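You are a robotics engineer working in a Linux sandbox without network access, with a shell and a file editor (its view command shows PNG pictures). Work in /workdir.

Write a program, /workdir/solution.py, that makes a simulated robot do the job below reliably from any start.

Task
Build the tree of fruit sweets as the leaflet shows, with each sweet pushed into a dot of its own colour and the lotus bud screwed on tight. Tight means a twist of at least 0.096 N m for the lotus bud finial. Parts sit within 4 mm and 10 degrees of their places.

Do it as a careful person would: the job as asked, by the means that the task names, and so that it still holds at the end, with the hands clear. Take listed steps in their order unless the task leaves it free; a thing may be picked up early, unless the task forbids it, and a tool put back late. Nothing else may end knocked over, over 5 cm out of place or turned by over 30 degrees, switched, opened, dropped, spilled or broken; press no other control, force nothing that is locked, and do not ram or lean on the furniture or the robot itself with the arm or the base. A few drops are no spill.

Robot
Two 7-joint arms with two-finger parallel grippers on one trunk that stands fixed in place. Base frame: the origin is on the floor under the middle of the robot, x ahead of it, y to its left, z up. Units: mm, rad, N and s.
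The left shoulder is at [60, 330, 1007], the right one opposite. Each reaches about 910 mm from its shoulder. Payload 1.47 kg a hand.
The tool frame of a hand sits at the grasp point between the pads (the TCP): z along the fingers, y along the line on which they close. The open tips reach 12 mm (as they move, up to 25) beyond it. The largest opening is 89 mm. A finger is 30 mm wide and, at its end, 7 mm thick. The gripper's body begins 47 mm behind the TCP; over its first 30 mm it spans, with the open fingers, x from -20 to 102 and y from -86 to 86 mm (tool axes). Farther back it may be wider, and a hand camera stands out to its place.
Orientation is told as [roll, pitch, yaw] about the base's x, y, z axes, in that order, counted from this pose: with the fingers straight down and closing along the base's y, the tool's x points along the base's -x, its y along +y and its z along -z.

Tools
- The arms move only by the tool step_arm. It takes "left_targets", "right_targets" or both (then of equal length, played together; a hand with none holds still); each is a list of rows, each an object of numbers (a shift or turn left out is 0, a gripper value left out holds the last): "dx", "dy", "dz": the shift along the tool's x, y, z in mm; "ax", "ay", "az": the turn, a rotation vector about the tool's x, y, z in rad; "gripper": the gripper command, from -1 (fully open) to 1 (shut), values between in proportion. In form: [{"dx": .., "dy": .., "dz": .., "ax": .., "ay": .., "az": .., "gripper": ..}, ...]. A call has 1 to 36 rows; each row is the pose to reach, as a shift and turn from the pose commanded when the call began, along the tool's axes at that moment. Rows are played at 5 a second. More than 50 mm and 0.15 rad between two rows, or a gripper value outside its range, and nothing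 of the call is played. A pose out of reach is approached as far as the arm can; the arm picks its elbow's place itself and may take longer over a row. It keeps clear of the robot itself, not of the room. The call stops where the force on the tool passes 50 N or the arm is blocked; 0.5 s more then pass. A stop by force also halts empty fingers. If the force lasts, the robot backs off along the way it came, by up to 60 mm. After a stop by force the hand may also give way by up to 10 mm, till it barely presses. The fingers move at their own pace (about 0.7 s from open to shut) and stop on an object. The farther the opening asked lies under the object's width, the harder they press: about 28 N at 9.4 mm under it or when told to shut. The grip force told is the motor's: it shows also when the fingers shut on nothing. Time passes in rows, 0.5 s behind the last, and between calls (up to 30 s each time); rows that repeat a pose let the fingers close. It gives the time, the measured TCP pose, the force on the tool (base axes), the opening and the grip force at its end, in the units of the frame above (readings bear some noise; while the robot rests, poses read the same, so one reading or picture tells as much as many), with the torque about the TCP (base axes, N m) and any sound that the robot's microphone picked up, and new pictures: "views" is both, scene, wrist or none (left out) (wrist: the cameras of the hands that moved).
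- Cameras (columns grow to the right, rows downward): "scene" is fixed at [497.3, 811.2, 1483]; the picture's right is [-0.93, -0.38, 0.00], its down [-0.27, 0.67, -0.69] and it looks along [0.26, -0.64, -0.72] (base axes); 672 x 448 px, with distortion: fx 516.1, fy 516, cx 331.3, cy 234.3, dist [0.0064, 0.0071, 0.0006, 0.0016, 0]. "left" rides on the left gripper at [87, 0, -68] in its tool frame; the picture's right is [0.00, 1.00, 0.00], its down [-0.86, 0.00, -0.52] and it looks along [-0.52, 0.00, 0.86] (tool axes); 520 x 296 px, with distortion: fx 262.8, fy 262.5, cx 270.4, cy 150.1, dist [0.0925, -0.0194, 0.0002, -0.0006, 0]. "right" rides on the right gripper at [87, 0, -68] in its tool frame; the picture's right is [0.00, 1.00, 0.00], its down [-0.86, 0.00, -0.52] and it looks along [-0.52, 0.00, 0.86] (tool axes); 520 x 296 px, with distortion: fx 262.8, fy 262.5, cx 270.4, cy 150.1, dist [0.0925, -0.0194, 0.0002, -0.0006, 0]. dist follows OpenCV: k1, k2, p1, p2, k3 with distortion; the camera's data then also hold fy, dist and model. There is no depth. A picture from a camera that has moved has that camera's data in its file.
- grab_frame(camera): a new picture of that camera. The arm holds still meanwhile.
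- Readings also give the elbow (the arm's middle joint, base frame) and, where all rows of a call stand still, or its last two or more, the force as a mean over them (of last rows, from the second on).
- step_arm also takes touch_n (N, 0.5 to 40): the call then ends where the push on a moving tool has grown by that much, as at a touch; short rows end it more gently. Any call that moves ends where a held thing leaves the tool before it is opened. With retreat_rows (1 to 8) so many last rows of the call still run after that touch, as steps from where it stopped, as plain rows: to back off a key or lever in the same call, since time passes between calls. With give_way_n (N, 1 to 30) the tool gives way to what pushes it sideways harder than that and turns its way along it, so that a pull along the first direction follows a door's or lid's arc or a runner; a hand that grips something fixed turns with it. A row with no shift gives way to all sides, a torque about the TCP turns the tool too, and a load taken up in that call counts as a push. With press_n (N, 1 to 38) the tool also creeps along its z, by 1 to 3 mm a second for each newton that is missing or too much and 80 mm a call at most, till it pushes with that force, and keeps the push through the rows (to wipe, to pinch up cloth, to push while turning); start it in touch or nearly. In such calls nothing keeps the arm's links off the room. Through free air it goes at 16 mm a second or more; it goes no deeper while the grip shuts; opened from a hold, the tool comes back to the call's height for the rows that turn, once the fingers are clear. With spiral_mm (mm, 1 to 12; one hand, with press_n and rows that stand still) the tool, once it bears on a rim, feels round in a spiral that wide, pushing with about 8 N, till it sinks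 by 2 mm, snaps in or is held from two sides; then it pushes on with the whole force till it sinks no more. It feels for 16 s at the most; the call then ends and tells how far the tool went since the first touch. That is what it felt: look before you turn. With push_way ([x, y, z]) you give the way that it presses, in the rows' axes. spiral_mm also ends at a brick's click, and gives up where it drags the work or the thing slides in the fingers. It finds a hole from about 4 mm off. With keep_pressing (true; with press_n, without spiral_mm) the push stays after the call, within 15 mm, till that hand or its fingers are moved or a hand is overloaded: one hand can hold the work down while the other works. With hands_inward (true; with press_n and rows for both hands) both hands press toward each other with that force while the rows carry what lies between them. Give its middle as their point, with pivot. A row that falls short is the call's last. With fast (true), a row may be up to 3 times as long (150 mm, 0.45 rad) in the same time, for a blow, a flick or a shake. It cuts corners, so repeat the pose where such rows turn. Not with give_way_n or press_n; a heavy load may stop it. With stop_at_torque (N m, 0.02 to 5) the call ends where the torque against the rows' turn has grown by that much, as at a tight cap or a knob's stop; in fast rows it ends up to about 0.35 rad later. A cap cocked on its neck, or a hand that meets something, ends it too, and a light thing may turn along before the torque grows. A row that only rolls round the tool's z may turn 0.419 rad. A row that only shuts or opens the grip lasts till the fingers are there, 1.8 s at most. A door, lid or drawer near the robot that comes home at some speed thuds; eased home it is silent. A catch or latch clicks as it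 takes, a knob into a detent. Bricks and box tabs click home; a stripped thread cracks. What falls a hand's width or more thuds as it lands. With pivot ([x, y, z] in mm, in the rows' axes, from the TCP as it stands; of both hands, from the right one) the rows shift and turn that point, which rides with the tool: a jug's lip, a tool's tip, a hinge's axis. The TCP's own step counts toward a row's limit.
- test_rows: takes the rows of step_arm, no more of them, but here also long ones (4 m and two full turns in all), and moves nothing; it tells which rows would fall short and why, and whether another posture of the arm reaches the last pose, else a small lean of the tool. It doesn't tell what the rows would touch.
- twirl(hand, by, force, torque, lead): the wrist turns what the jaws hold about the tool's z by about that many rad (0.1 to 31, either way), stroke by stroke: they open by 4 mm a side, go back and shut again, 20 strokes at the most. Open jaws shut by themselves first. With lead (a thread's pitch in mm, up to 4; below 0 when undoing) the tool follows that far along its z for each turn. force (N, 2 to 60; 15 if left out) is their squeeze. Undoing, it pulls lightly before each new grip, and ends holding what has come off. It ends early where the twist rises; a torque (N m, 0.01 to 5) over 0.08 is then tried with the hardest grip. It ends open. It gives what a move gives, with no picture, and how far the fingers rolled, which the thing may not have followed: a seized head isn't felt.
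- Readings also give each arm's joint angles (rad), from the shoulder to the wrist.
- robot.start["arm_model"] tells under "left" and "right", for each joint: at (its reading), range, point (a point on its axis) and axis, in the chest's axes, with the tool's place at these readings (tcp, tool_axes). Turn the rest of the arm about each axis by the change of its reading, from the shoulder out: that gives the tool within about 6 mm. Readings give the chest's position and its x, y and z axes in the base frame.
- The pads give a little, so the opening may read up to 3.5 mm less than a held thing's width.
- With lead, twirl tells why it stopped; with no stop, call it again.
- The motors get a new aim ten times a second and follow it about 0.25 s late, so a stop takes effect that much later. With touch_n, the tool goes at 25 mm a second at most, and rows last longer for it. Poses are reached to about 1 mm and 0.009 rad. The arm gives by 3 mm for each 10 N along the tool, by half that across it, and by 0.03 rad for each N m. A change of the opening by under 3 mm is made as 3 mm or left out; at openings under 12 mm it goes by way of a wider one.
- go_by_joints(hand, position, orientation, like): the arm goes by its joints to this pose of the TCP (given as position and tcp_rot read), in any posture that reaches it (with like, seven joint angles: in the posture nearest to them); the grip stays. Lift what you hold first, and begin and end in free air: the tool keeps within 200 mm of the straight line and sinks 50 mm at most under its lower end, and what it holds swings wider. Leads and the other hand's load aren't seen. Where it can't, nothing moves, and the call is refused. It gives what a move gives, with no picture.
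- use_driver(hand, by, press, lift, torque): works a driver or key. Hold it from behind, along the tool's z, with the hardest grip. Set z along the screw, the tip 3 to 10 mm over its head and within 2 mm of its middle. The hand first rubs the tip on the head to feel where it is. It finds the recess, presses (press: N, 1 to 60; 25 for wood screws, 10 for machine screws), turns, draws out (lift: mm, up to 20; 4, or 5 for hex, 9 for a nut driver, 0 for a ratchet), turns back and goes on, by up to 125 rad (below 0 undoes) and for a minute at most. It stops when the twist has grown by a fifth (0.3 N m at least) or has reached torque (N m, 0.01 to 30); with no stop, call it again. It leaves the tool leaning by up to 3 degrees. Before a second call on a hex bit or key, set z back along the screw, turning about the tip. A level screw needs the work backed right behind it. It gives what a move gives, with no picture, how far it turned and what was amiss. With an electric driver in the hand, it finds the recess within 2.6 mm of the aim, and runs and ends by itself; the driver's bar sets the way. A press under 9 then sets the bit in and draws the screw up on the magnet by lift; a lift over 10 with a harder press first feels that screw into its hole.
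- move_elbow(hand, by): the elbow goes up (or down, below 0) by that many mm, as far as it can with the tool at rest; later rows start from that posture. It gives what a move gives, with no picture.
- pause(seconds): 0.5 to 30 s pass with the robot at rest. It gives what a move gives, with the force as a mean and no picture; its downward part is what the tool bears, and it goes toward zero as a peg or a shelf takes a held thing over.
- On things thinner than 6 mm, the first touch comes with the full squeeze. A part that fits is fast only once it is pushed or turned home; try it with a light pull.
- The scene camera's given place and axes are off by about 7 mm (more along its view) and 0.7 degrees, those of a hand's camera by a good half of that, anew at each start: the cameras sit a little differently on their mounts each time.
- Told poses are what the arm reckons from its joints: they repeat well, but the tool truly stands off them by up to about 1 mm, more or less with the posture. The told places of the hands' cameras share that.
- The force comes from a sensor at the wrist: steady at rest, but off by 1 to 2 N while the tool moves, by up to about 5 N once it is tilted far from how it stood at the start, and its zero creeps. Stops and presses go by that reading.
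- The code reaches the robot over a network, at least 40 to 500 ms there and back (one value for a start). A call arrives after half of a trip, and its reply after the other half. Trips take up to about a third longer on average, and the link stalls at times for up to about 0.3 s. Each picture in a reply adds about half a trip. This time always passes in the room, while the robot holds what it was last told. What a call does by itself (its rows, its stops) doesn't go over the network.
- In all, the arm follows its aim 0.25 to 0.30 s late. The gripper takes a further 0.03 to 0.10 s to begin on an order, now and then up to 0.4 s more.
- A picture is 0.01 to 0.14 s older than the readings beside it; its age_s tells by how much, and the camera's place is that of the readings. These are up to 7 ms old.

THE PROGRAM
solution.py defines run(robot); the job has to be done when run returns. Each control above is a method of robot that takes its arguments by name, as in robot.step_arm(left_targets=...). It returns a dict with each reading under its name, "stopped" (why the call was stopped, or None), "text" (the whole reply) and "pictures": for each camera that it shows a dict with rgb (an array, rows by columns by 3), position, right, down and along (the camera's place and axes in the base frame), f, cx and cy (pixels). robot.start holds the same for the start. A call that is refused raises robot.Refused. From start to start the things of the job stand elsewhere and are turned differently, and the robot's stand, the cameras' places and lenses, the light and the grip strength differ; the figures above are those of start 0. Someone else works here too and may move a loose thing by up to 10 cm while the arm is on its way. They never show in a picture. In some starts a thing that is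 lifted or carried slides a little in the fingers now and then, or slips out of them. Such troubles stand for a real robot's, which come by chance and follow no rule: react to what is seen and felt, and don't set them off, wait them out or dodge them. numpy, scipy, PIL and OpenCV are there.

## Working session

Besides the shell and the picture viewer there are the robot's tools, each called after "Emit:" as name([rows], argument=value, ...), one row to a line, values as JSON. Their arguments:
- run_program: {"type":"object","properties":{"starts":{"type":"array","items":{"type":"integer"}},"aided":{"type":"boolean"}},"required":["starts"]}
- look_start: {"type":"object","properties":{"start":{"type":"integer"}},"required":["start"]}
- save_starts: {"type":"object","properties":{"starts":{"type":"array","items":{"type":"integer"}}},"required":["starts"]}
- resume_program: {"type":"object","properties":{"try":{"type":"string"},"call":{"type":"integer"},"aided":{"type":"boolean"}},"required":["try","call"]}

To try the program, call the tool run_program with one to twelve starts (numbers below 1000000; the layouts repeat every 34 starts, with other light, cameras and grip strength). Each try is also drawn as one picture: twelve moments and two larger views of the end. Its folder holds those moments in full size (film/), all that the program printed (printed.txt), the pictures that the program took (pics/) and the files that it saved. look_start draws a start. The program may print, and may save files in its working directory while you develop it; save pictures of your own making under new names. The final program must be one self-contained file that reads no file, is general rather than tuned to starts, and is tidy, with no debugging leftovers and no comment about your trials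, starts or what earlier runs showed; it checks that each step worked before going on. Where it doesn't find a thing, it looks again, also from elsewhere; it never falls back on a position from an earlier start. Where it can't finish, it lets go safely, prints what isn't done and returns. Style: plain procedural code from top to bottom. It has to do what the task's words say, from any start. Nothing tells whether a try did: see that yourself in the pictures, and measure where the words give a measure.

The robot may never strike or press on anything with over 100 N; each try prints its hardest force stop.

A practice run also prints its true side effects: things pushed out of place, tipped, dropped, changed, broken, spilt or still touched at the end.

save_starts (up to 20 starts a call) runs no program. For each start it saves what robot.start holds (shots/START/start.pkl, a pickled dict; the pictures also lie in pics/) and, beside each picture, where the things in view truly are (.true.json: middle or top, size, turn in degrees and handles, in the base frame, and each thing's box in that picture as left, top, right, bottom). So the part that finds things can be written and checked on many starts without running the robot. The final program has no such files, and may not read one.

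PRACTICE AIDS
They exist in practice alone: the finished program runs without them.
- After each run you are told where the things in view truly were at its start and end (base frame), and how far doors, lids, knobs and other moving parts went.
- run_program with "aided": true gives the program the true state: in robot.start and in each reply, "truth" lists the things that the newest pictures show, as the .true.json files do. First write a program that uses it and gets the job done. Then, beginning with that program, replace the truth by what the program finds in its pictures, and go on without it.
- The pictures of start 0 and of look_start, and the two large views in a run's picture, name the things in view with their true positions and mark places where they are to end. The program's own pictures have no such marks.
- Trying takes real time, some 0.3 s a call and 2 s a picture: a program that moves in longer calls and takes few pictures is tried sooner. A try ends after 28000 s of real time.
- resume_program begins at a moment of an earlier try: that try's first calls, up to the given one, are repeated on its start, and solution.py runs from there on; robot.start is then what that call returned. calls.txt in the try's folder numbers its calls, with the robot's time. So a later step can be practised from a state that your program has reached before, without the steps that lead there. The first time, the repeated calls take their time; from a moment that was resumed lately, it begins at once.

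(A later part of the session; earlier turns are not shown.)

Emit:
run_program(starts=[0,1,2,3,4,5,7,9,10,14,18,22], aided=true)

```text
start 0: the program ran to its end; ended at 969 s after 485 calls; force stops 0; side effects: chup sweet on the floor; picture: runs/015_start0/film.png
truly, at the start (base frame, mm): gold pedestal middle [762.0, 177.0, 752.0], turned -78.0 degrees; large leaf tier middle [779.0, 398.0, 756.0], turned -90.0 degrees; mango sweet middle [623.0, -17.0, 751.0], turned -88.0 degrees; chilli sweet middle [668.0, -60.0, 754.0], turned -88.0 degrees; mango sweet middle [581.0, -107.0, 751.0], turned -88.0 degrees; chilli sweet middle [625.0, -105.0, 754.0], turned -88.0 degrees; mango sweet middle [579.0, -19.0, 751.0], turned -88.0 degrees; chilli sweet middle [671.0, -148.0, 754.0], turned -88.0 degrees; medium leaf tier middle [808.0, -13.0, 757.0], turned -101.0 degrees; orange sweet middle [622.0, 27.0, 746.0], turned -88.0 degrees; mangosteen sweet middle [667.0, -16.0, 747.0], turned -88.0 degrees; orange sweet middle [627.0, -149.0, 746.0], turned -88.0 degrees; mangosteen sweet middle [580.0, -63.0, 747.0], turned -88.0 degrees; orange sweet middle [666.0, 28.0, 746.0], turned -88.0 degrees; mangosteen sweet middle [583.0, -151.0, 747.0], turned -88.0 degrees; small leaf tier middle [589.0, 361.0, 756.0], turned -95.0 degrees
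truly, at the end (base frame, mm): large leaf tier middle [594.0, 187.0, 808.0], turned -74.0 degrees; mango sweet middle [535.0, 243.0, 796.0], turned -103.0 degrees; chilli sweet middle [654.0, 129.0, 800.0], turned -97.0 degrees; mango sweet middle [675.0, 210.0, 797.0], turned -52.0 degrees; chilli sweet middle [614.0, 266.0, 799.0], turned -83.0 degrees; mango sweet middle [317.0, -192.0, 12.0], turned -48.0 degrees; chilli sweet middle [515.0, 165.0, 799.0], turned -59.0 degrees; medium leaf tier middle [633.0, 178.0, 863.0], turned -92.0 degrees; orange sweet middle [656.0, 211.0, 823.0], turned -79.0 degrees; orange sweet middle [602.0, 72.0, 732.0], turned 163.0 degrees; mangosteen sweet middle [655.0, 158.0, 815.0], turned -107.0 degrees; orange sweet middle [696.0, 91.0, 729.0], turned 73.0 degrees; mangosteen sweet middle [637.0, 303.0, 738.0], turned -36.0 degrees; small leaf tier middle [589.0, 361.0, 756.0], turned -95.0 degrees; rose apple sweet middle [669.0, -104.0, 749.0], turned -88.0 degrees; rose apple sweet middle [577.0, 25.0, 749.0], turned -88.0 degrees
!  the chilli has fallen out of sight
!  the chilli has fallen out of sight
!  no hand can get at the fallen mango
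!  the mangosteen has fallen out of sight
!  the mangosteen has fallen out of sight
!  no hand can get at the fallen orange
!  no hand can get at the fallen orange
Not done: the medium tier is nowhere to be seen. Missing from the tree: small tier, the tightened bud and 4 sw
real 2190 calls 485

start 1: the program ran to its end; ended at 117 s after 61 calls; force stops 0; side effects: none; picture: runs/015_start1/film.png
truly, at the start (base frame, mm): gold pedestal middle [747.0, 145.0, 752.0], turned -119.0 degrees; large leaf tier middle [795.0, 374.0, 756.0], turned -83.0 degrees; mango sweet middle [618.0, -97.0, 751.0], turned -94.0 degrees; chilli sweet middle [659.0, -143.0, 754.0], turned -94.0 degrees; mango sweet middle [568.0, -182.0, 751.0], turned -94.0 degrees; chilli sweet middle [612.0, -184.0, 754.0], turned -94.0 degrees; mango sweet middle [574.0, -94.0, 751.0], turned -94.0 degrees; chilli sweet middle [653.0, -231.0, 754.0], turned -94.0 degrees; medium leaf tier middle [852.0, -58.0, 757.0], turned -89.0 degrees; orange sweet middle [620.0, -53.0, 746.0], turned -94.0 degrees; mangosteen sweet middle [661.0, -100.0, 747.0], turned -94.0 degrees; orange sweet middle [609.0, -228.0, 746.0], turned -94.0 degrees; mangosteen sweet middle [571.0, -138.0, 747.0], turned -94.0 degrees; orange sweet middle [664.0, -56.0, 746.0], turned -94.0 degrees; mangosteen sweet middle [565.0, -226.0, 747.0], turned -94.0 degrees; small leaf tier middle [617.0, 318.0, 756.0], turned -90.0 degrees
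truly, at the end (base frame, mm): gold pedestal middle [594.0, 118.0, 752.0], turned -119.0 degrees; large leaf tier middle [771.0, 217.0, 757.0], turned -102.0 degrees; mango sweet middle [618.0, -97.0, 751.0], turned -94.0 degrees; chilli sweet middle [659.0, -143.0, 754.0], turned -94.0 degrees; mango sweet middle [568.0, -182.0, 751.0], turned -94.0 degrees; chilli sweet middle [612.0, -184.0, 754.0], turned -94.0 degrees; mango sweet middle [574.0, -94.0, 751.0], turned -94.0 degrees; chilli sweet middle [653.0, -231.0, 754.0], turned -94.0 degrees; medium leaf tier middle [852.0, -58.0, 757.0], turned -89.0 degrees; orange sweet middle [620.0, -53.0, 746.0], turned -94.0 degrees; mangosteen sweet middle [661.0, -100.0, 747.0], turned -94.0 degrees; orange sweet middle [609.0, -228.0, 746.0], turned -94.0 degrees; mangosteen sweet middle [571.0, -138.0, 747.0], turned -94.0 degrees; orange sweet middle [664.0, -56.0, 746.0], turned -94.0 degrees; mangosteen sweet middle [565.0, -226.0, 747.0], turned -94.0 degrees; small leaf tier middle [617.0, 318.0, 756.0], turned -90.0 degrees
Not done: no hand can get at the fallen large tier. Missing from the tree: large tier, medium tier, small tier
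real 271 calls 61

start 2: the program ran to its end; ended at 2617 s after 1121 calls; force stops 0; side effects: chup sweet on the floor; chup sweet on the floor; chup sweet on the floor; picture: runs/015_start2/film.png
truly, at the start (base frame, mm): gold pedestal middle [743.0, 161.0, 752.0], turned -69.0 degrees; large leaf tier middle [783.0, 395.0, 756.0], turned -87.0 degrees; mango sweet middle [633.0, -61.0, 751.0], turned -94.0 degrees; chilli sweet middle [674.0, -108.0, 754.0], turned -94.0 degrees; mango sweet middle [583.0, -145.0, 751.0], turned -94.0 degrees; chilli sweet middle [627.0, -149.0, 754.0], turned -94.0 degrees; mango sweet middle [589.0, -58.0, 751.0], turned -94.0 degrees; chilli sweet middle [667.0, -196.0, 754.0], turned -94.0 degrees; medium leaf tier middle [827.0, -52.0, 757.0], turned -88.0 degrees; orange sweet middle [637.0, -17.0, 746.0], turned -94.0 degrees; mangosteen sweet middle [677.0, -64.0, 747.0], turned -94.0 degrees; orange sweet middle [623.0, -193.0, 746.0], turned -94.0 degrees; mangosteen sweet middle [586.0, -102.0, 747.0], turned -94.0 degrees; orange sweet middle [681.0, -21.0, 746.0], turned -94.0 degrees; mangosteen sweet middle [579.0, -189.0, 747.0], turned -94.0 degrees; small leaf tier middle [587.0, 334.0, 756.0], turned -84.0 degrees
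truly, at the end (base frame, mm): large leaf tier middle [604.0, 169.0, 808.0], turned -66.0 degrees; mango sweet middle [392.0, -113.0, 11.0], turned 72.0 degrees; chilli sweet middle [529.0, 136.0, 799.0], turned 90.0 degrees; mango sweet middle [679.0, 202.0, 796.0], turned -29.0 degrees; chilli sweet middle [612.0, 250.0, 799.0], turned -73.0 degrees; mango sweet middle [537.0, 217.0, 796.0], turned -7.0 degrees; medium leaf tier middle [605.0, 169.0, 868.0], turned -65.0 degrees; mangosteen sweet middle [583.0, 217.0, 852.0], turned -83.0 degrees; orange sweet middle [502.0, -373.0, 18.0], turned -68.0 degrees; mangosteen sweet middle [623.0, -287.0, 739.0], turned 13.0 degrees; small leaf tier middle [604.0, 168.0, 928.0], turned -65.0 degrees; lotus bud finial middle [604.0, 307.0, 744.0], turned -81.0 degrees
!  the chilli has fallen out of sight
!  the chilli has fallen out of sight
!  no hand can get at the fallen orange
!  the fallen mangosteen cannot be stood up
!  the fallen mangosteen cannot be stood up
!  the orange has fallen out of sight
!  the fallen mangosteen cannot be stood up
!  the rose apple has fallen out of sight
!  the rose apple has fallen out of sight
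Not done: no hand can get at the fallen bud. Missing from the tree: the tightened bud and 0 sweets.
real 5696 calls 1121

start 3: the program ran to its end; ended at 1024 s after 500 calls; force stops 0; side effects: none; picture: runs/015_start3/film.png
truly, at the start (base frame, mm): gold pedestal middle [723.0, 166.0, 752.0], turned -88.0 degrees; large leaf tier middle [788.0, 405.0, 757.0], turned -98.0 degrees; mango sweet middle [605.0, -67.0, 751.0], turned -86.0 degrees; chilli sweet middle [651.0, -108.0, 754.0], turned -86.0 degrees; mango sweet middle [566.0, -158.0, 751.0], turned -86.0 degrees; chilli sweet middle [610.0, -155.0, 754.0], turned -86.0 degrees; mango sweet middle [561.0, -70.0, 751.0], turned -86.0 degrees; chilli sweet middle [657.0, -196.0, 754.0], turned -86.0 degrees; medium leaf tier middle [844.0, -70.0, 757.0], turned -108.0 degrees; orange sweet middle [602.0, -23.0, 746.0], turned -86.0 degrees; mangosteen sweet middle [648.0, -64.0, 747.0], turned -86.0 degrees; orange sweet middle [613.0, -199.0, 746.0], turned -86.0 degrees; mangosteen sweet middle [564.0, -114.0, 747.0], turned -86.0 degrees; orange sweet middle [645.0, -20.0, 746.0], turned -86.0 degrees; mangosteen sweet middle [569.0, -201.0, 747.0], turned -86.0 degrees; small leaf tier middle [596.0, 320.0, 756.0], turned -101.0 degrees
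truly, at the end (base frame, mm): gold pedestal middle [593.0, 152.0, 752.0], turned -87.0 degrees; large leaf tier middle [593.0, 152.0, 808.0], turned -86.0 degrees; mango sweet middle [558.0, 78.0, 797.0], turned -77.0 degrees; chilli sweet middle [629.0, 225.0, 799.0], turned -60.0 degrees; mango sweet middle [675.0, 158.0, 796.0], turned -33.0 degrees; chilli sweet middle [639.0, 85.0, 799.0], turned 62.0 degrees; mango sweet middle [548.0, 220.0, 797.0], turned 55.0 degrees; chilli sweet middle [512.0, 146.0, 800.0], turned -37.0 degrees; medium leaf tier middle [751.0, 62.0, 757.0], turned -65.0 degrees; orange sweet middle [602.0, -23.0, 746.0], turned -86.0 degrees; mangosteen sweet middle [648.0, -64.0, 747.0], turned -86.0 degrees; orange sweet middle [614.0, -198.0, 746.0], turned -109.0 degrees; mangosteen sweet middle [564.0, -114.0, 747.0], turned -86.0 degrees; orange sweet middle [645.0, -20.0, 746.0], turned -86.0 degrees; mangosteen sweet middle [569.0, -202.0, 747.0], turned -86.0 degrees; small leaf tier middle [596.0, 320.0, 756.0], turned -101.0 degrees
!  the chilli has fallen out of sight
Not done: no hand can get at the fallen medium tier. Missing from the tree: medium tier, small tier, the tight
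real 2243 calls 500

start 4: the program ran to its end; ended at 602 s after 338 calls; force stops 0; side effects: none; picture: runs/015_start4/film.png
truly, at the start (base frame, mm): gold pedestal middle [742.0, 151.0, 752.0], turned -93.0 degrees; large leaf tier middle [778.0, 362.0, 756.0], turned -94.0 degrees; mango sweet middle [604.0, -108.0, 751.0], turned -85.0 degrees; chilli sweet middle [651.0, -148.0, 754.0], turned -85.0 degrees; mango sweet middle [568.0, -200.0, 751.0], turned -85.0 degrees; chilli sweet middle [612.0, -195.0, 754.0], turned -85.0 degrees; mango sweet middle [560.0, -112.0, 751.0], turned -85.0 degrees; chilli sweet middle [660.0, -235.0, 754.0], turned -85.0 degrees; medium leaf tier middle [804.0, -48.0, 757.0], turned -97.0 degrees; orange sweet middle [599.0, -64.0, 746.0], turned -85.0 degrees; mangosteen sweet middle [647.0, -104.0, 747.0], turned -85.0 degrees; orange sweet middle [616.0, -239.0, 746.0], turned -85.0 degrees; mangosteen sweet middle [564.0, -156.0, 747.0], turned -85.0 degrees; orange sweet middle [643.0, -60.0, 746.0], turned -85.0 degrees; mangosteen sweet middle [572.0, -243.0, 747.0], turned -85.0 degrees; small leaf tier middle [600.0, 346.0, 756.0], turned -88.0 degrees
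truly, at the end (base frame, mm): gold pedestal middle [590.0, 109.0, 752.0], turned -90.0 degrees; large leaf tier middle [590.0, 108.0, 808.0], turned -91.0 degrees; mango sweet middle [551.0, 180.0, 797.0], turned -43.0 degrees; chilli sweet middle [508.0, 110.0, 800.0], turned -60.0 degrees; mango sweet middle [557.0, 43.0, 798.0], turned -105.0 degrees; chilli sweet middle [633.0, 179.0, 799.0], turned -60.0 degrees; mango sweet middle [609.0, 7.0, 732.0], turned 79.0 degrees; chilli sweet middle [637.0, 13.0, 728.0], turned 4.0 degrees; medium leaf tier middle [754.0, -16.0, 757.0], turned -95.0 degrees; orange sweet middle [599.0, -64.0, 746.0], turned -85.0 degrees; mangosteen sweet middle [647.0, -103.0, 747.0], turned -85.0 degrees; orange sweet middle [616.0, -239.0, 746.0], turned -85.0 degrees; mangosteen sweet middle [564.0, -155.0, 747.0], turned -85.0 degrees; orange sweet middle [643.0, -60.0, 746.0], turned -85.0 degrees; mangosteen sweet middle [572.0, -243.0, 747.0], turned -85.0 degrees; small leaf tier middle [600.0, 346.0, 756.0], turned -88.0 degrees
!  no hand can get at the fallen mango
!  no hand can get at the fallen chilli
!  no hand can get at the fallen chilli
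Not done: no hand can get at the fallen medium tier. Missing from the tree: medium tier, small tier, the tight
real 1436 calls 338

start 5: the program ran to its end; ended at 130 s after 71 calls; force stops 0; side effects: none; picture: runs/015_start5/film.png
truly, at the start (base frame, mm): gold pedestal middle [714.0, 140.0, 752.0], turned -54.0 degrees; large leaf tier middle [790.0, 363.0, 756.0], turned -91.0 degrees; mango sweet middle [617.0, -47.0, 751.0], turned -83.0 degrees; chilli sweet middle [666.0, -86.0, 754.0], turned -83.0 degrees; mango sweet middle [585.0, -140.0, 751.0], turned -83.0 degrees; chilli sweet middle [628.0, -135.0, 754.0], turned -83.0 degrees; mango sweet middle [574.0, -53.0, 751.0], turned -83.0 degrees; chilli sweet middle [678.0, -173.0, 754.0], turned -83.0 degrees; medium leaf tier middle [794.0, -120.0, 757.0], turned -84.0 degrees; orange sweet middle [612.0, -4.0, 746.0], turned -83.0 degrees; mangosteen sweet middle [661.0, -42.0, 747.0], turned -83.0 degrees; orange sweet middle [634.0, -178.0, 746.0], turned -83.0 degrees; mangosteen sweet middle [579.0, -97.0, 747.0], turned -83.0 degrees; orange sweet middle [655.0, 2.0, 746.0], turned -83.0 degrees; mangosteen sweet middle [590.0, -184.0, 747.0], turned -83.0 degrees; small leaf tier middle [601.0, 341.0, 756.0], turned -103.0 degrees
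truly, at the end (base frame, mm): gold pedestal middle [615.0, 173.0, 752.0], turned -49.0 degrees; large leaf tier middle [764.0, 298.0, 757.0], turned -108.0 degrees; mango sweet middle [617.0, -47.0, 751.0], turned -83.0 degrees; chilli sweet middle [666.0, -86.0, 754.0], turned -83.0 degrees; mango sweet middle [585.0, -140.0, 751.0], turned -83.0 degrees; mango sweet middle [574.0, -53.0, 751.0], turned -83.0 degrees; medium leaf tier middle [794.0, -120.0, 757.0], turned -84.0 degrees; orange sweet middle [612.0, -4.0, 746.0], turned -83.0 degrees; mangosteen sweet middle [661.0, -42.0, 747.0], turned -83.0 degrees; mangosteen sweet middle [579.0, -97.0, 747.0], turned -83.0 degrees; orange sweet middle [655.0, 2.0, 746.0], turned -83.0 degrees; mangosteen sweet middle [590.0, -184.0, 747.0], turned -83.0 degrees; small leaf tier middle [601.0, 341.0, 756.0], turned -103.0 degrees; rose apple sweet middle [568.0, -9.0, 749.0], turned -83.0 degrees; rose apple sweet middle [623.0, -91.0, 749.0], turned -83.0 degrees; lotus bud finial middle [627.0, 495.0, 744.0], turned -69.0 degrees
Traceback (most recent call last):
ValueError: attempt to get argmin of an empty sequence
real 294 calls 71

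start 7: the program ran to its end; ended at 473 s after 243 calls; force stops 0; side effects: none; picture: runs/015_start7/film.png
truly, at the start (base frame, mm): gold pedestal middle [753.0, 176.0, 752.0], turned -87.0 degrees; large leaf tier middle [795.0, 387.0, 756.0], turned -93.0 degrees; mango sweet middle [600.0, -73.0, 751.0], turned -93.0 degrees; chilli sweet middle [642.0, -119.0, 754.0], turned -93.0 degrees; mango sweet middle [552.0, -159.0, 751.0], turned -93.0 degrees; chilli sweet middle [596.0, -161.0, 754.0], turned -93.0 degrees; mango sweet middle [556.0, -71.0, 751.0], turned -93.0 degrees; chilli sweet middle [638.0, -206.0, 754.0], turned -93.0 degrees; medium leaf tier middle [812.0, -41.0, 757.0], turned -96.0 degrees; orange sweet middle [602.0, -29.0, 746.0], turned -93.0 degrees; mangosteen sweet middle [644.0, -75.0, 747.0], turned -93.0 degrees; orange sweet middle [594.0, -204.0, 746.0], turned -93.0 degrees; mangosteen sweet middle [554.0, -115.0, 747.0], turned -93.0 degrees; orange sweet middle [646.0, -31.0, 746.0], turned -93.0 degrees; mangosteen sweet middle [550.0, -202.0, 747.0], turned -93.0 degrees; small leaf tier middle [593.0, 328.0, 756.0], turned -106.0 degrees
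truly, at the end (base frame, mm): gold pedestal middle [592.0, 146.0, 752.0], turned -86.0 degrees; large leaf tier middle [592.0, 146.0, 808.0], turned -85.0 degrees; mango sweet middle [546.0, 213.0, 796.0], turned -104.0 degrees; chilli sweet middle [619.0, 76.0, 728.0], turned -66.0 degrees; mango sweet middle [571.0, -54.0, 755.0], turned -88.0 degrees; chilli sweet middle [511.0, 139.0, 799.0], turned -55.0 degrees; mango sweet middle [556.0, -71.0, 751.0], turned -95.0 degrees; chilli sweet middle [634.0, -115.0, 751.0], turned -154.0 degrees; medium leaf tier middle [812.0, -41.0, 757.0], turned -96.0 degrees; orange sweet middle [602.0, -29.0, 746.0], turned -93.0 degrees; mangosteen sweet middle [645.0, -75.0, 747.0], turned -95.0 degrees; orange sweet middle [594.0, -204.0, 746.0], turned -93.0 degrees; mangosteen sweet middle [554.0, -115.0, 747.0], turned -93.0 degrees; orange sweet middle [646.0, -31.0, 746.0], turned -93.0 degrees; mangosteen sweet middle [550.0, -202.0, 747.0], turned -93.0 degrees; small leaf tier middle [593.0, 328.0, 756.0], turned -106.0 degrees
!  the chilli has fallen out of sight
!  no hand can get at the fallen mango
!  no hand can get at the fallen chilli
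Not done: the sweets do not go into the large tier. Missing from the tree: medium tier, small tier, the tighte
real 1229 calls 243

start 9: the program ran to its end; ended at 61 s after 31 calls; force stops 0; side effects: none; picture: runs/015_start9/film.png
truly, at the start (base frame, mm): gold pedestal middle [753.0, 191.0, 752.0], turned -109.0 degrees; large leaf tier middle [768.0, 446.0, 756.0], turned -89.0 degrees; mango sweet middle [605.0, -36.0, 751.0], turned -95.0 degrees; chilli sweet middle [645.0, -83.0, 754.0], turned -95.0 degrees; mango sweet middle [554.0, -120.0, 751.0], turned -95.0 degrees; chilli sweet middle [598.0, -124.0, 754.0], turned -95.0 degrees; mango sweet middle [561.0, -32.0, 751.0], turned -95.0 degrees; chilli sweet middle [638.0, -171.0, 754.0], turned -95.0 degrees; medium leaf tier middle [779.0, -7.0, 757.0], turned -104.0 degrees; orange sweet middle [608.0, 8.0, 746.0], turned -95.0 degrees; mangosteen sweet middle [649.0, -39.0, 747.0], turned -95.0 degrees; orange sweet middle [595.0, -167.0, 746.0], turned -95.0 degrees; mangosteen sweet middle [558.0, -76.0, 747.0], turned -95.0 degrees; orange sweet middle [652.0, 5.0, 746.0], turned -95.0 degrees; mangosteen sweet middle [551.0, -164.0, 747.0], turned -95.0 degrees; small leaf tier middle [597.0, 248.0, 756.0], turned -96.0 degrees
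truly, at the end (base frame, mm): gold pedestal middle [753.0, 191.0, 752.0], turned -109.0 degrees; large leaf tier middle [768.0, 446.0, 756.0], turned -89.0 degrees; mango sweet middle [605.0, -36.0, 751.0], turned -95.0 degrees; chilli sweet middle [645.0, -83.0, 754.0], turned -95.0 degrees; mango sweet middle [554.0, -120.0, 751.0], turned -95.0 degrees; chilli sweet middle [598.0, -124.0, 754.0], turned -95.0 degrees; mango sweet middle [561.0, -32.0, 751.0], turned -95.0 degrees; chilli sweet middle [638.0, -171.0, 754.0], turned -95.0 degrees; medium leaf tier middle [779.0, -7.0, 757.0], turned -104.0 degrees; orange sweet middle [608.0, 8.0, 746.0], turned -95.0 degrees; mangosteen sweet middle [649.0, -39.0, 747.0], turned -95.0 degrees; orange sweet middle [595.0, -167.0, 746.0], turned -95.0 degrees; mangosteen sweet middle [558.0, -76.0, 747.0], turned -95.0 degrees; orange sweet middle [652.0, 5.0, 746.0], turned -95.0 degrees; mangosteen sweet middle [551.0, -164.0, 747.0], turned -95.0 degrees; small leaf tier middle [581.0, 252.0, 756.0], turned -95.0 degrees
Not done: no hand can get at the fallen small tier. Missing from the tree: large tier, medium tier, small tier
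real 138 calls 31

start 10: the program ran to its end; ended at 798 s after 414 calls; force stops 0; side effects: none; picture: runs/015_start10/film.png
truly, at the start (base frame, mm): gold pedestal middle [714.0, 170.0, 752.0], turned -55.0 degrees; large leaf tier middle [791.0, 440.0, 756.0], turned -90.0 degrees; mango sweet middle [616.0, -103.0, 751.0], turned -92.0 degrees; chilli sweet middle [658.0, -148.0, 754.0], turned -92.0 degrees; mango sweet middle [569.0, -189.0, 751.0], turned -92.0 degrees; chilli sweet middle [613.0, -191.0, 754.0], turned -92.0 degrees; mango sweet middle [572.0, -101.0, 751.0], turned -92.0 degrees; chilli sweet middle [655.0, -236.0, 754.0], turned -92.0 degrees; medium leaf tier middle [835.0, -34.0, 757.0], turned -67.0 degrees; orange sweet middle [617.0, -59.0, 746.0], turned -92.0 degrees; mangosteen sweet middle [660.0, -104.0, 747.0], turned -92.0 degrees; orange sweet middle [611.0, -235.0, 746.0], turned -92.0 degrees; mangosteen sweet middle [570.0, -145.0, 747.0], turned -92.0 degrees; orange sweet middle [661.0, -60.0, 746.0], turned -92.0 degrees; mangosteen sweet middle [567.0, -233.0, 747.0], turned -92.0 degrees; small leaf tier middle [591.0, 344.0, 756.0], turned -96.0 degrees
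truly, at the end (base frame, mm): large leaf tier middle [601.0, 90.0, 808.0], turned -176.0 degrees; mango sweet middle [527.0, 126.0, 796.0], turned -98.0 degrees; mango sweet middle [670.0, 135.0, 796.0], turned -62.0 degrees; chilli sweet middle [596.0, 172.0, 799.0], turned -58.0 degrees; medium leaf tier middle [601.0, 90.0, 868.0], turned -57.0 degrees; orange sweet middle [625.0, 138.0, 851.0], turned -21.0 degrees; mangosteen sweet middle [653.0, 93.0, 852.0], turned -69.0 degrees; mangosteen sweet middle [572.0, 135.0, 852.0], turned -8.0 degrees; small leaf tier middle [599.0, 241.0, 756.0], turned -129.0 degrees; lotus bud finial middle [549.0, 445.0, 744.0], turned -72.0 degrees
!  no hand can get at the fallen mango
!  the mangosteen has fallen out of sight
!  the mangosteen has fallen out of sight
!  no hand can get at the fallen orange
!  the mangosteen has fallen out of sight
Not done: no hand can get at the fallen small tier. Missing from the tree: small tier, the tightened bud and 3
real 1863 calls 414

start 14: the program ran to its end; ended at 728 s after 349 calls; force stops 0; side effects: none; picture: runs/015_start14/film.png
truly, at the start (base frame, mm): gold pedestal middle [709.0, 133.0, 752.0], turned -109.0 degrees; large leaf tier middle [812.0, 383.0, 756.0], turned -89.0 degrees; mango sweet middle [625.0, -48.0, 751.0], turned -102.0 degrees; chilli sweet middle [659.0, -100.0, 754.0], turned -102.0 degrees; mango sweet middle [564.0, -125.0, 751.0], turned -102.0 degrees; chilli sweet middle [607.0, -134.0, 754.0], turned -102.0 degrees; mango sweet middle [582.0, -39.0, 751.0], turned -102.0 degrees; chilli sweet middle [642.0, -186.0, 754.0], turned -102.0 degrees; medium leaf tier middle [824.0, -47.0, 757.0], turned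 -96.0 degrees; orange sweet middle [634.0, -5.0, 746.0], turned -102.0 degrees; mangosteen sweet middle [668.0, -57.0, 747.0], turned -102.0 degrees; orange sweet middle [598.0, -177.0, 746.0], turned -102.0 degrees; mangosteen sweet middle [573.0, -82.0, 747.0], turned -102.0 degrees; orange sweet middle [677.0, -14.0, 746.0], turned -102.0 degrees; mangosteen sweet middle [555.0, -168.0, 747.0], turned -102.0 degrees; small leaf tier middle [589.0, 351.0, 756.0], turned -77.0 degrees
truly, at the end (base frame, mm): gold pedestal middle [581.0, 174.0, 752.0], turned -111.0 degrees; large leaf tier middle [581.0, 174.0, 808.0], turned -112.0 degrees; mango sweet middle [657.0, 143.0, 796.0], turned -79.0 degrees; chilli sweet middle [637.0, -28.0, 751.0], turned -123.0 degrees; chilli sweet middle [608.0, 73.0, 728.0], turned -126.0 degrees; mango sweet middle [516.0, 125.0, 796.0], turned -91.0 degrees; chilli sweet middle [505.0, 206.0, 799.0], turned -56.0 degrees; medium leaf tier middle [582.0, 175.0, 868.0], turned -114.0 degrees; orange sweet middle [634.0, -5.0, 746.0], turned -107.0 degrees; mangosteen sweet middle [668.0, -57.0, 747.0], turned -102.0 degrees; mangosteen sweet middle [603.0, 224.0, 852.0], turned -24.0 degrees; orange sweet middle [677.0, -14.0, 746.0], turned -102.0 degrees; mangosteen sweet middle [555.0, -169.0, 747.0], turned -102.0 degrees; small leaf tier middle [589.0, 351.0, 756.0], turned -77.0 degrees; rose apple sweet middle [650.0, -143.0, 749.0], turned -102.0 degrees; rose apple sweet middle [591.0, 4.0, 749.0], turned -102.0 degrees
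!  the chilli has fallen out of sight
!  no hand can get at the fallen chilli
!  the mangosteen has fallen out of sight
Not done: the sweets do not go into the medium tier. Missing from the tree: small tier, the tightened bud and 
real 1797 calls 349

start 18: the program ran to its end; ended at 1493 s after 726 calls; force stops 0; side effects: chup sweet on the floor; picture: runs/015_start18/film.png
truly, at the start (base frame, mm): gold pedestal middle [721.0, 158.0, 752.0], turned -57.0 degrees; large leaf tier middle [786.0, 426.0, 757.0], turned -96.0 degrees; mango sweet middle [625.0, -51.0, 751.0], turned -95.0 degrees; chilli sweet middle [666.0, -98.0, 754.0], turned -95.0 degrees; mango sweet middle [574.0, -135.0, 751.0], turned -95.0 degrees; chilli sweet middle [618.0, -139.0, 754.0], turned -95.0 degrees; mango sweet middle [582.0, -47.0, 751.0], turned -95.0 degrees; chilli sweet middle [659.0, -186.0, 754.0], turned -95.0 degrees; medium leaf tier middle [802.0, -37.0, 757.0], turned -96.0 degrees; orange sweet middle [629.0, -7.0, 746.0], turned -95.0 degrees; mangosteen sweet middle [669.0, -55.0, 747.0], turned -95.0 degrees; orange sweet middle [615.0, -183.0, 746.0], turned -95.0 degrees; mangosteen sweet middle [578.0, -91.0, 747.0], turned -95.0 degrees; orange sweet middle [673.0, -11.0, 746.0], turned -95.0 degrees; mangosteen sweet middle [571.0, -179.0, 747.0], turned -95.0 degrees; small leaf tier middle [597.0, 326.0, 756.0], turned -92.0 degrees
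truly, at the end (base frame, mm): gold pedestal middle [668.0, 70.0, 752.0], turned -81.0 degrees; large leaf tier middle [724.0, -68.0, 793.0], turned 163.0 degrees; chilli sweet middle [817.0, -155.0, 728.0], turned 37.0 degrees; mango sweet middle [802.0, -51.0, 768.0], turned -118.0 degrees; chilli sweet middle [749.0, 11.0, 790.0], turned -98.0 degrees; mango sweet middle [892.0, -258.0, 731.0], turned 85.0 degrees; chilli sweet middle [715.0, -264.0, 728.0], turned -81.0 degrees; medium leaf tier middle [831.0, 12.0, 757.0], turned -79.0 degrees; orange sweet middle [612.0, -192.0, 746.0], turned -95.0 degrees; mangosteen sweet middle [568.0, -187.0, 747.0], turned -95.0 degrees; small leaf tier middle [711.0, 231.0, 756.0], turned -39.0 degrees; rose apple sweet middle [658.0, -154.0, 750.0], turned -75.0 degrees
!  the chilli has fallen out of sight
!  the fallen chilli cannot be stood up
!  the large tier is nowhere to be seen
Not done: no hand can get at the fallen medium tier. Missing from the tree: medium tier, small tier, the tight
real 3547 calls 726

start 22: the program ran to its end; ended at 124 s after 70 calls; force stops 0; side effects: none; picture: runs/015_start22/film.png
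truly, at the start (base frame, mm): gold pedestal middle [727.0, 131.0, 752.0], turned -111.0 degrees; large leaf tier middle [791.0, 411.0, 756.0], turned -93.0 degrees; mango sweet middle [592.0, -51.0, 751.0], turned -90.0 degrees; chilli sweet middle [636.0, -96.0, 754.0], turned -90.0 degrees; mango sweet middle [548.0, -139.0, 751.0], turned -90.0 degrees; chilli sweet middle [592.0, -139.0, 754.0], turned -90.0 degrees; mango sweet middle [548.0, -51.0, 751.0], turned -90.0 degrees; chilli sweet middle [636.0, -184.0, 754.0], turned -90.0 degrees; medium leaf tier middle [745.0, -52.0, 757.0], turned -90.0 degrees; orange sweet middle [592.0, -7.0, 746.0], turned -90.0 degrees; mangosteen sweet middle [636.0, -52.0, 747.0], turned -90.0 degrees; orange sweet middle [592.0, -183.0, 746.0], turned -90.0 degrees; mangosteen sweet middle [548.0, -95.0, 747.0], turned -90.0 degrees; orange sweet middle [636.0, -8.0, 746.0], turned -90.0 degrees; mangosteen sweet middle [548.0, -183.0, 747.0], turned -90.0 degrees; small leaf tier middle [595.0, 339.0, 756.0], turned -75.0 degrees
truly, at the end (base frame, mm): gold pedestal middle [627.0, 119.0, 752.0], turned -119.0 degrees; large leaf tier middle [737.0, 225.0, 784.0], turned -105.0 degrees; mango sweet middle [592.0, -51.0, 751.0], turned -90.0 degrees; mango sweet middle [548.0, -139.0, 751.0], turned -90.0 degrees; mango sweet middle [548.0, -51.0, 751.0], turned -90.0 degrees; medium leaf tier middle [745.0, -52.0, 757.0], turned -90.0 degrees; orange sweet middle [592.0, -7.0, 746.0], turned -90.0 degrees; orange sweet middle [592.0, -183.0, 746.0], turned -90.0 degrees; orange sweet middle [636.0, -8.0, 746.0], turned -90.0 degrees; mangosteen sweet middle [548.0, -183.0, 747.0], turned -90.0 degrees; small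 leaf tier middle [595.0, 339.0, 756.0], turned -75.0 degrees; rose apple sweet middle [548.0, -7.0, 749.0], turned -90.0 degrees; lotus bud finial middle [632.0, 512.0, 744.0], turned -79.0 degrees; drying block middle [592.0, -95.0, 731.0], turned -90.0 degrees; leaflet middle [1070.0, 137.0, 853.0], turned -90.0 degrees
Traceback (most recent call last):
ValueError: attempt to get argmin of an empty sequence
real 288 calls 70
```

```bash
cd /workdir; for s in 1 9 5 22; do echo "=== $s"; grep -v "^  #.* [lr] [0-9]" runs/015_start$s/dev.txt | awk '/INJECT|move_aside/{on=1} on' | cut -c1-170 | tail -22; done
```

```text
=== 1
INJECT large tier 13 [767.4, 211.8, 842.2]
> recover real 202
> find_fallen large tier real 202
  #47 look left
  #49 look left
  #51 look left
  #53 look left
> fit_loose large tier real 230
  = fit large tier 0.47 near [786. 218. 731.] foot [808.2 216.8 690.2] way 177 lean 96 cpu 0.4
  #55 look left
  #57 look left
  #59 look left
> fit_loose large tier real 258
  = fit large tier 0.54 near [762. 200. 731.] foot [754.6 253.9 681.6] way 107 lean 65 cpu 0.4
> plan_fallen large tier real 259
  = plan cost inf cpu 0.0 False
Not done: no hand can get at the fallen large tier. Missing from the tree: large tier, medium tier, small tier, the tightened bud and 15 sweets.
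real 271 calls 61
=== 9
> move_aside small tier real 58
  #12 look left
> measured_in small tier real 67
  = True [596.7 247.7 720. ] -5.7 err [-0.3 -0.3] 0.3 foot 720.0
> set_down real 79
INJECT small tier 0 [596.5, 248.3, 805.2]
  #21 look left
> measured_in small tier real 96
  = True [580.8 251.9 720. ] -4.4 err [-0.2 -0.1] 0.6 foot 720.0
> recover real 97
> find_fallen small tier real 97
  #23 look left
  #25 look left
  #27 look left
  #29 look left
> fit_loose small tier real 124
  = fit small tier 0.75 near [624. 242. 731.] foot [585.6 283.5 716.5] way -116 lean 79 cpu 0.3
> plan_fallen small tier real 125
  = plan cost inf cpu 0.0 False
Not done: no hand can get at the fallen small tier. Missing from the tree: large tier, medium tier, small tier, the tightened bud and 15 sweets.
real 138 calls 31
=== 5
  File "solution.py", line 1311, in g
    out = f(job, *a, **k)
  File "solution.py", line 1178, in stack_tier
    recover(job, plan)
    ~~~~~~~^^^^^^^^^^^
  File "solution.py", line 1378, in recover
    try: _recover(job, plan)
         ~~~~~~~~^^^^^^^^^^^
  File "solution.py", line 1311, in g
    out = f(job, *a, **k)
  File "solution.py", line 1089, in recover
    plan = plan_fallen(job, kind, foot, turn, dots)
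  File "solution.py", line 1311, in g
    out = f(job, *a, **k)
  File "solution.py", line 546, in plan_fallen
    berths = [(None, free_place(job, hand, source, radius_of(kind) + room)) for room in (20, 70)]
                     ~~~~~~~~~~^^^^^^^^^^^^^^^^^^^^^^^^^^^^^^^^^^^^^^^^^^^
  File "solution.py", line 590, in free_place
    return spots[(distance(spots, near) + 4 * far - 20 * np.minimum(room, 22)).argmin()]
                 ~~~~~~~~~~~~~~~~~~~~~~~~~~~~~~~~~~~~~~~~~~~~~~~~~~~~~~~~~~~~~~~~~~~~^^
ValueError: attempt to get argmin of an empty sequence
real 294 calls 71
=== 22
  File "solution.py", line 1311, in g
    out = f(job, *a, **k)
  File "solution.py", line 1178, in stack_tier
    recover(job, plan)
    ~~~~~~~^^^^^^^^^^^
  File "solution.py", line 1378, in recover
    try: _recover(job, plan)
         ~~~~~~~~^^^^^^^^^^^
  File "solution.py", line 1311, in g
    out = f(job, *a, **k)
  File "solution.py", line 1089, in recover
    plan = plan_fallen(job, kind, foot, turn, dots)
  File "solution.py", line 1311, in g
    out = f(job, *a, **k)
  File "solution.py", line 546, in plan_fallen
    berths = [(None, free_place(job, hand, source, radius_of(kind) + room)) for room in (20, 70)]
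                     ~~~~~~~~~~^^^^^^^^^^^^^^^^^^^^^^^^^^^^^^^^^^^^^^^^^^^
  File "solution.py", line 590, in free_place
    return spots[(distance(spots, near) + 4 * far - 20 * np.minimum(room, 22)).argmin()]
                 ~~~~~~~~~~~~~~~~~~~~~~~~~~~~~~~~~~~~~~~~~~~~~~~~~~~~~~~~~~~~~~~~~~~~^^
ValueError: attempt to get argmin of an empty sequence
real 288 calls 70
```

```bash
cd /workdir; for s in 0 2 3 4 7 10 14 18; do echo "=== $s"; grep -E "INJECT|= fit|= plan|= recovered|^! |= settle False|Not done" runs/015_start$s/dev.txt | sed -E 's/ cpu [0-9.]+//; s/near \[[^]]*\] //; s/ hold \[[^]]*\]//; s/ +/ /g; s/planted True/OK/; s/planted False/no/' | cut -c1-120 | awk '{printf "%s%s", ($1=="INJECT"?"\n":" |"), $0}' | cut -c1-420; echo; done
```

```text
=== 0
 | = OK yellow | = no red | = fit red 0.21 foot [592.4 284.9 786.6] way -27 lean 89 |! the chilli has fallen out of sight | = no red | = fit red 0.23 foot [573.6 266.6 833.3] way -1 lean 111 | = fit red 0.26 foot [662.3 110.3 834.3] way 137 lean 147 |! the chilli has fallen out of sight | = OK yellow
INJECT yellow 9 [578.1, 43.3, 835.2] | = no yellow | = fit yellow 0.51 foot [571.2 468.7 733.6] way -9 lean 164 | = plan cost inf False |! no hand can get at the fallen mango | = OK red | = OK orange | = no purple |! the mangosteen has fallen out of sight | = no purple | = fit purple 0.17 foot [614.7 159.5 891.8] way -172 lean 114 | = fit purple 0.36 foot [574.3 131.8 853.5] way 58 lean 146 | = fit purple 0.15 foot [
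INJECT orange 13 [638.6, 81.9, 849.9] | = no orange | = fit orange 0.74 foot [701.4 92.3 726. ] way -158 lean 60 | = plan cost inf False |! no hand can get at the fallen orange
INJECT orange 22 [618.5, 59.8, 868.3] | = no orange | = fit orange 0.41 foot [650.3 202. 823.9] way 82 lean 128 | = fit orange 0.67 foot [602.3 65.8 733.9] way 71 lean 61 | = plan cost inf False |! no hand can get at the fallen orange |Not done: the medium tier is nowhere to be seen. Missing from the tree: small tier, the tightened bud and 4 sweets.

=== 2

INJECT yellow 11 [634.6, 72.4, 850.0] | = no yellow | = fit yellow 0.78 foot [724. 47.3 735.3] way 165 lean 103 | = plan cost 7.0 left pick -15 tilt -0 put -135 tilt -0 bite 8.5 open 33 to None [744. 320. 717.5] | = fit yellow 0.73 foot [733.6 310.9 733.9] way 38 lean 103 | = plan cost 6.2 left pick 38 tilt -0 put -1 tilt -0 bite 8.5 open 33 to None [720. 320. 717.5] | = fit yellow 0.81 foot [708.9 319.6 734.3] way 3
INJECT yellow 7 [651.4, 50.0, 829.0] | = no yellow | = fit yellow 0.77 foot [727.5 43.7 729.6] way 141 lean 80 | = plan cost 7.1 left pick -39 tilt 6 put -135 tilt 6 bite 7.3 open 33 to None [744. 320. 717.5] | = fit yellow 0.72 foot [735.4 310.5 725.5] way 39 lean 57 | = plan cost 0.2 left pick 39 tilt -0 put -16 tilt 57 bite 8.4 open 32.0 to ('large tier', 4) [595.5 88.1 787. ] | = OK yellow | = recovered yellow | 
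INJECT red 1 [667.8, -195.0, 838.9] | = no red | = fit red 0.47 foot [ 637.4 -186.2 743.4] way -14 lean 78 |! the chilli has fallen out of sight
INJECT red 5 [637.0, -48.1, 820.6] | = no red | = fit red 0.47 foot [ 637.1 -186.2 744.7] way -13 lean 78 | = fit red 0.65 foot [ 759.2 -154. 730.6] way 113 lean 106 | = plan cost 9.8 right pick 84 tilt 17 put 22 tilt 17 bite 4.0 open 40 to None [ 712. -272. 718.] | = fit red 0.47 foot [ 637.1 -185.9 742.8] way -19 lean 83 | = fit red 0.65 foot [ 693.7 -279.6 726. ] way 19 lean 84 | = plan cost 0.7 right pick 19 tilt
INJECT orange 18 [633.5, 98.7, 909.9] | = no orange | = fit orange 0.64 foot [714.1 133.1 725.8] way -138 lean 64 | = plan cost inf False |! no hand can get at the fallen orange
INJECT purple 15 [619.6, 33.4, 854.4] | = no purple | = fit purple 0.50 foot [623.4 39.1 723.5] way -96 lean 56 | = plan cost 7.1 right pick -96 tilt -17 put 5 tilt -17 bite 8.5 open 37 to None [ 624. -280. 720.8] | = fit purple 0.89 foot [ 625.9 -280. 742.5] way 176 lean 179 | = plan cost 8.5 right pick 24 tilt -0 put -100 tilt -0 bite 10.3 open 37 to None [ 624. -280. 720.8] | = fit purple 0.88 foot [ 625.3 -279.5 
INJECT pink 11 [606.5, 17.9, 854.2] | = no pink | = fit pink 0.32 foot [582.5 74.6 726.3] way 98 lean 118 |! the rose apple has fallen out of sight
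INJECT pink 20 [617.7, 63.2, 913.6] | = no pink | = fit pink 0.30 foot [571.1 82.6 734.7] way 64 lean 110 |! the rose apple has fallen out of sight
INJECT bud 15 [603.6, 309.3, 892.0] | = fit bud 0.76 foot [603.4 306.2 750.6] way 126 lean 173 | = plan cost inf False |Not done: no hand can get at the fallen bud. Missing from the tree: the tightened bud and 0 sweets.

=== 3
 | = OK red
INJECT yellow 18 [664.5, 136.9, 850.5] | = no yellow | = fit yellow 0.71 foot [654.9 134. 796. ] way 17 lean 25 | = plan cost 0.2 left pick 17 tilt -0 put -15 tilt 25 bite 8.5 open 32.0 to ('large tier', 0) [676.2 159.6 787. ] | = fit yellow 0.64 foot [675.1 143.7 797. ] way -166 lean 86 | = plan cost 6.7 left pick 14 tilt -0 put -126 tilt -0 bite 8.5 open 33 to None [712. 424. 717.5] | = fit yellow 0.76 foot [704.6 
INJECT red 12 [642.1, 38.6, 838.0] | = no red | = fit red 0.62 foot [677.9 12.9 726.7] way 162 lean 101 | = plan cost 13.7 right pick 68 tilt 11 put -42 tilt 11 bite 4.1 open 69 to None [ 712. -264. 718.] | = fit red 0.69 foot [ 703. -272.1 723.4] way 50 lean 86 | = plan cost 8.7 right pick 22 tilt -0 put 23 tilt -0 bite 6.0 open 41 to None [ 712. -264. 718.] | = fit red 0.68 foot [ 700.7 -269.1 723.7] way 23 lean 87
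INJECT red 6 [624.0, -57.8, 837.2] | = no red | = fit red 0.66 foot [ 604.4 -170.8 748.6] way -30 lean 104 | = plan cost 11.1 right pick -59 tilt -17 put 22 tilt -17 bite 4.0 open 40 to None [ 632. -280. 718.] | = fit red 0.68 foot [ 622.2 -284.7 724.6] way 22 lean 90 | = plan cost 8.7 right pick -7 tilt -0 put 22 tilt -0 bite 6.0 open 41 to None [ 632. -280. 718.] | = fit red 0.65 foot [ 622.2 -284.4 724. ] way 23 l
INJECT yellow 20 [557.5, 79.4, 874.5] | = OK yellow
INJECT medium tier 19 [695.6, 85.2, 893.3] | = fit medium tier 0.98 foot [751.4 63.1 750. ] way -117 lean 180 | = plan cost inf False |Not done: no hand can get at the fallen medium tier. Missing from the tree: medium tier, small tier, the tightened bud a

=== 4
 | = OK red
INJECT yellow 10 [604.2, -23.5, 834.2] | = no yellow | = fit yellow 0.45 foot [611.2 -60. 743.1] way -131 lean 133 | = fit yellow 0.50 foot [ 573.3 -197.4 755.9] way 167 lean 153 | = fit yellow 0.61 foot [614.8 -2.4 734.3] way 30 lean 148 | = plan cost inf False |! no hand can get at the fallen mango | = OK yellow
INJECT red 16 [635.9, 10.7, 845.4] | = no red | = fit red 0.52 foot [636.9 4.5 732. ] way 107 lean 76 | = plan cost inf False |! no hand can get at the fallen chilli | = no red | = fit red 0.59 foot [637.9 3.7 725. ] way 96 lean 107 | = plan cost inf False |! no hand can get at the fallen chilli
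INJECT yellow 0 [567.6, -199.2, 808.6] | = no yellow | = fit yellow 0.75 foot [ 573.9 -196.4 744.6] way -166 lean 21 | = plan cost 0.4 right pick 14 tilt -0 put -15 tilt -21 bite 8.5 open 32.0 to ('large tier', 4) [549. 37.5 787. ] | = OK yellow | = recovered yellow
INJECT medium tier 18 [770.0, -13.1, 828.8] | = fit medium tier 0.93 foot [754.2 -16.7 750.4] way 130 lean 179 | = plan cost inf False |Not done: no hand can get at the fallen medium tier. Missing from the tree: medium tier, small tier, the tightened bud a

=== 7

INJECT red 9 [637.2, 26.1, 852.3] | = no red | = fit red 0.31 foot [630.7 71.8 731.8] way 16 lean 25 |! the chilli has fallen out of sight
INJECT yellow 10 [595.8, -46.7, 840.2] | = no yellow | = fit yellow 0.75 foot [581.8 -59.3 756.5] way 153 lean 107 | = plan cost inf False |! no hand can get at the fallen mango | = OK yellow
INJECT red 7 [639.5, -63.9, 836.6] | = no red | = fit red 0.64 foot [ 638.8 -122.2 750.7] way 118 lean 107 | = plan cost 8.8 right pick 118 tilt 6 put 7 tilt 6 bite 4.8 open 28 to None [ 712. -248. 718.] | = fit red 0.65 foot [ 640.2 -127.2 743.9] way 115 lean 84 | = plan cost inf False |! no hand can get at the fallen chilli | = OK red |Not done: the sweets do not go into the large tier. Missing from the tree: mediu

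=== 10

INJECT large tier 10 [729.7, 253.4, 827.1] | = fit large tier 0.50 foot [691.8 276.4 696.2] way 27 lean 110 | = fit large tier 0.94 foot [747.4 299.3 719.7] way -116 lean 0 | = recovered large tier | = OK yellow | = OK red | = OK red | = OK yellow
INJECT yellow 8 [611.6, -47.4, 825.2] | = no yellow | = fit yellow 0.68 foot [543.9 -18.8 730.2] way -12 lean 85 | = plan cost inf False |! no hand can get at the fallen mango | = OK red | = OK orange | = no purple | = fit purple 0.24 foot [662.8 100.3 861.5] way -139 lean 121 |! the mangosteen has fallen out of sight | = no purple |! the mangosteen has fallen out of sight | = OK orange
INJECT orange 11 [633.7, -23.0, 913.7] | = no orange | = fit orange 0.78 foot [711.2 59.1 742.5] way -105 lean 132 | = plan cost inf False |! no hand can get at the fallen orange | = no purple |! the mangosteen has fallen out of sight
INJECT small tier 16 [595.9, 217.8, 915.1] | = fit small tier 0.80 foot [631.1 238.9 725.3] way -175 lean 79 | = plan cost inf False |Not done: no hand can get at the fallen small tier. Missing from the tree: small tier, the tightened bud and 3 sweets.

=== 14

INJECT red 14 [629.7, 67.7, 851.7] | = no red | = fit red 0.44 foot [599.5 82.1 720.7] way -39 lean 85 |! the chilli has fallen out of sight | = OK yellow
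INJECT yellow 1 [625.4, -48.2, 829.4] | = no yellow | = fit yellow 0.71 foot [629.2 -45.1 743.7] way -142 lean 15 | = recovered yellow
INJECT yellow 2 [624.6, -48.3, 829.9] | = no yellow | = fit yellow 0.73 foot [628.6 -45.9 743.8] way -140 lean 16 | = recovered yellow | = OK yellow | = OK red
INJECT red 6 [625.6, -4.4, 824.8] | = no red | = fit red 0.63 foot [643.8 -33.4 749.8] way 153 lean 114 | = plan cost inf False |! no hand can get at the fallen chilli | = OK yellow | = no purple |! the mangosteen has fallen out of sight |Not done: the sweets do not go into the medium tier. Missing from the tree: small tier, the tightened bud and 8 sweets.

=== 18
 | = OK yellow | = no red | = fit red 0.32 foot [621.8 253.6 850.9] way 0 lean 132 |! the chilli has fallen out of sight | = no red | = fit red 0.66 foot [729.3 66.2 728.2] way 51 lean 104 | = plan cost 14.2 left pick -43 tilt 6 put -41 tilt 6 bite 4.8 open 68 to None [712. 416. 718.] | = fit red 0.69 foot [705.5 408.9 725.3] way 56 lean 103 | = plan cost 10.7 left pick -1 tilt -0 put -4 tilt -0 bite 6.0 open 60 to N
INJECT red 6 [681.3, -78.7, 838.7] | = no red | = fit red 0.69 foot [ 721.4 -160.2 724.8] way 20 lean 87 | = plan cost 6.7 right pick 20 tilt -0 put 7 tilt -0 bite 6.0 open 28 to None [ 712. -248. 718.] | = fit red 0.68 foot [ 701.8 -248.2 724.4] way 6 lean 90 | = plan cost 8.8 right pick 35 tilt -0 put -10 tilt -0 bite 6.0 open 41 to None [ 712. -248. 718.] | = fit red 0.67 foot [ 815.5 -239.8 721.4] way -73 lean 83
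INJECT yellow 17 [660.1, 89.9, 875.0] | = no yellow | = fit yellow 0.45 foot [683.5 77.6 732. ] way -178 lean 65 | = fit yellow 0.60 foot [592.4 324.4 760.9] way 3 lean 25 | = plan cost 9.6 left pick -26 tilt -17 put 24 tilt -17 bite 6.6 open 34 to None [632. 400. 717.5] | = fit yellow 0.64 foot [624.3 398.8 763.6] way 17 lean 36 | = plan cost 0.1 left pick 17 tilt -0 put -13 tilt 36 bite 8.5 open 32.0 to ('large tie
INJECT medium tier 9 [789.4, 4.3, 893.0] | = fit medium tier 0.68 foot [830.8 12.9 748.4] way 65 lean 178 | = plan cost inf False |Not done: no hand can get at the fallen medium tier. Missing from the tree: medium tier, small tier, the tightened bud a
```

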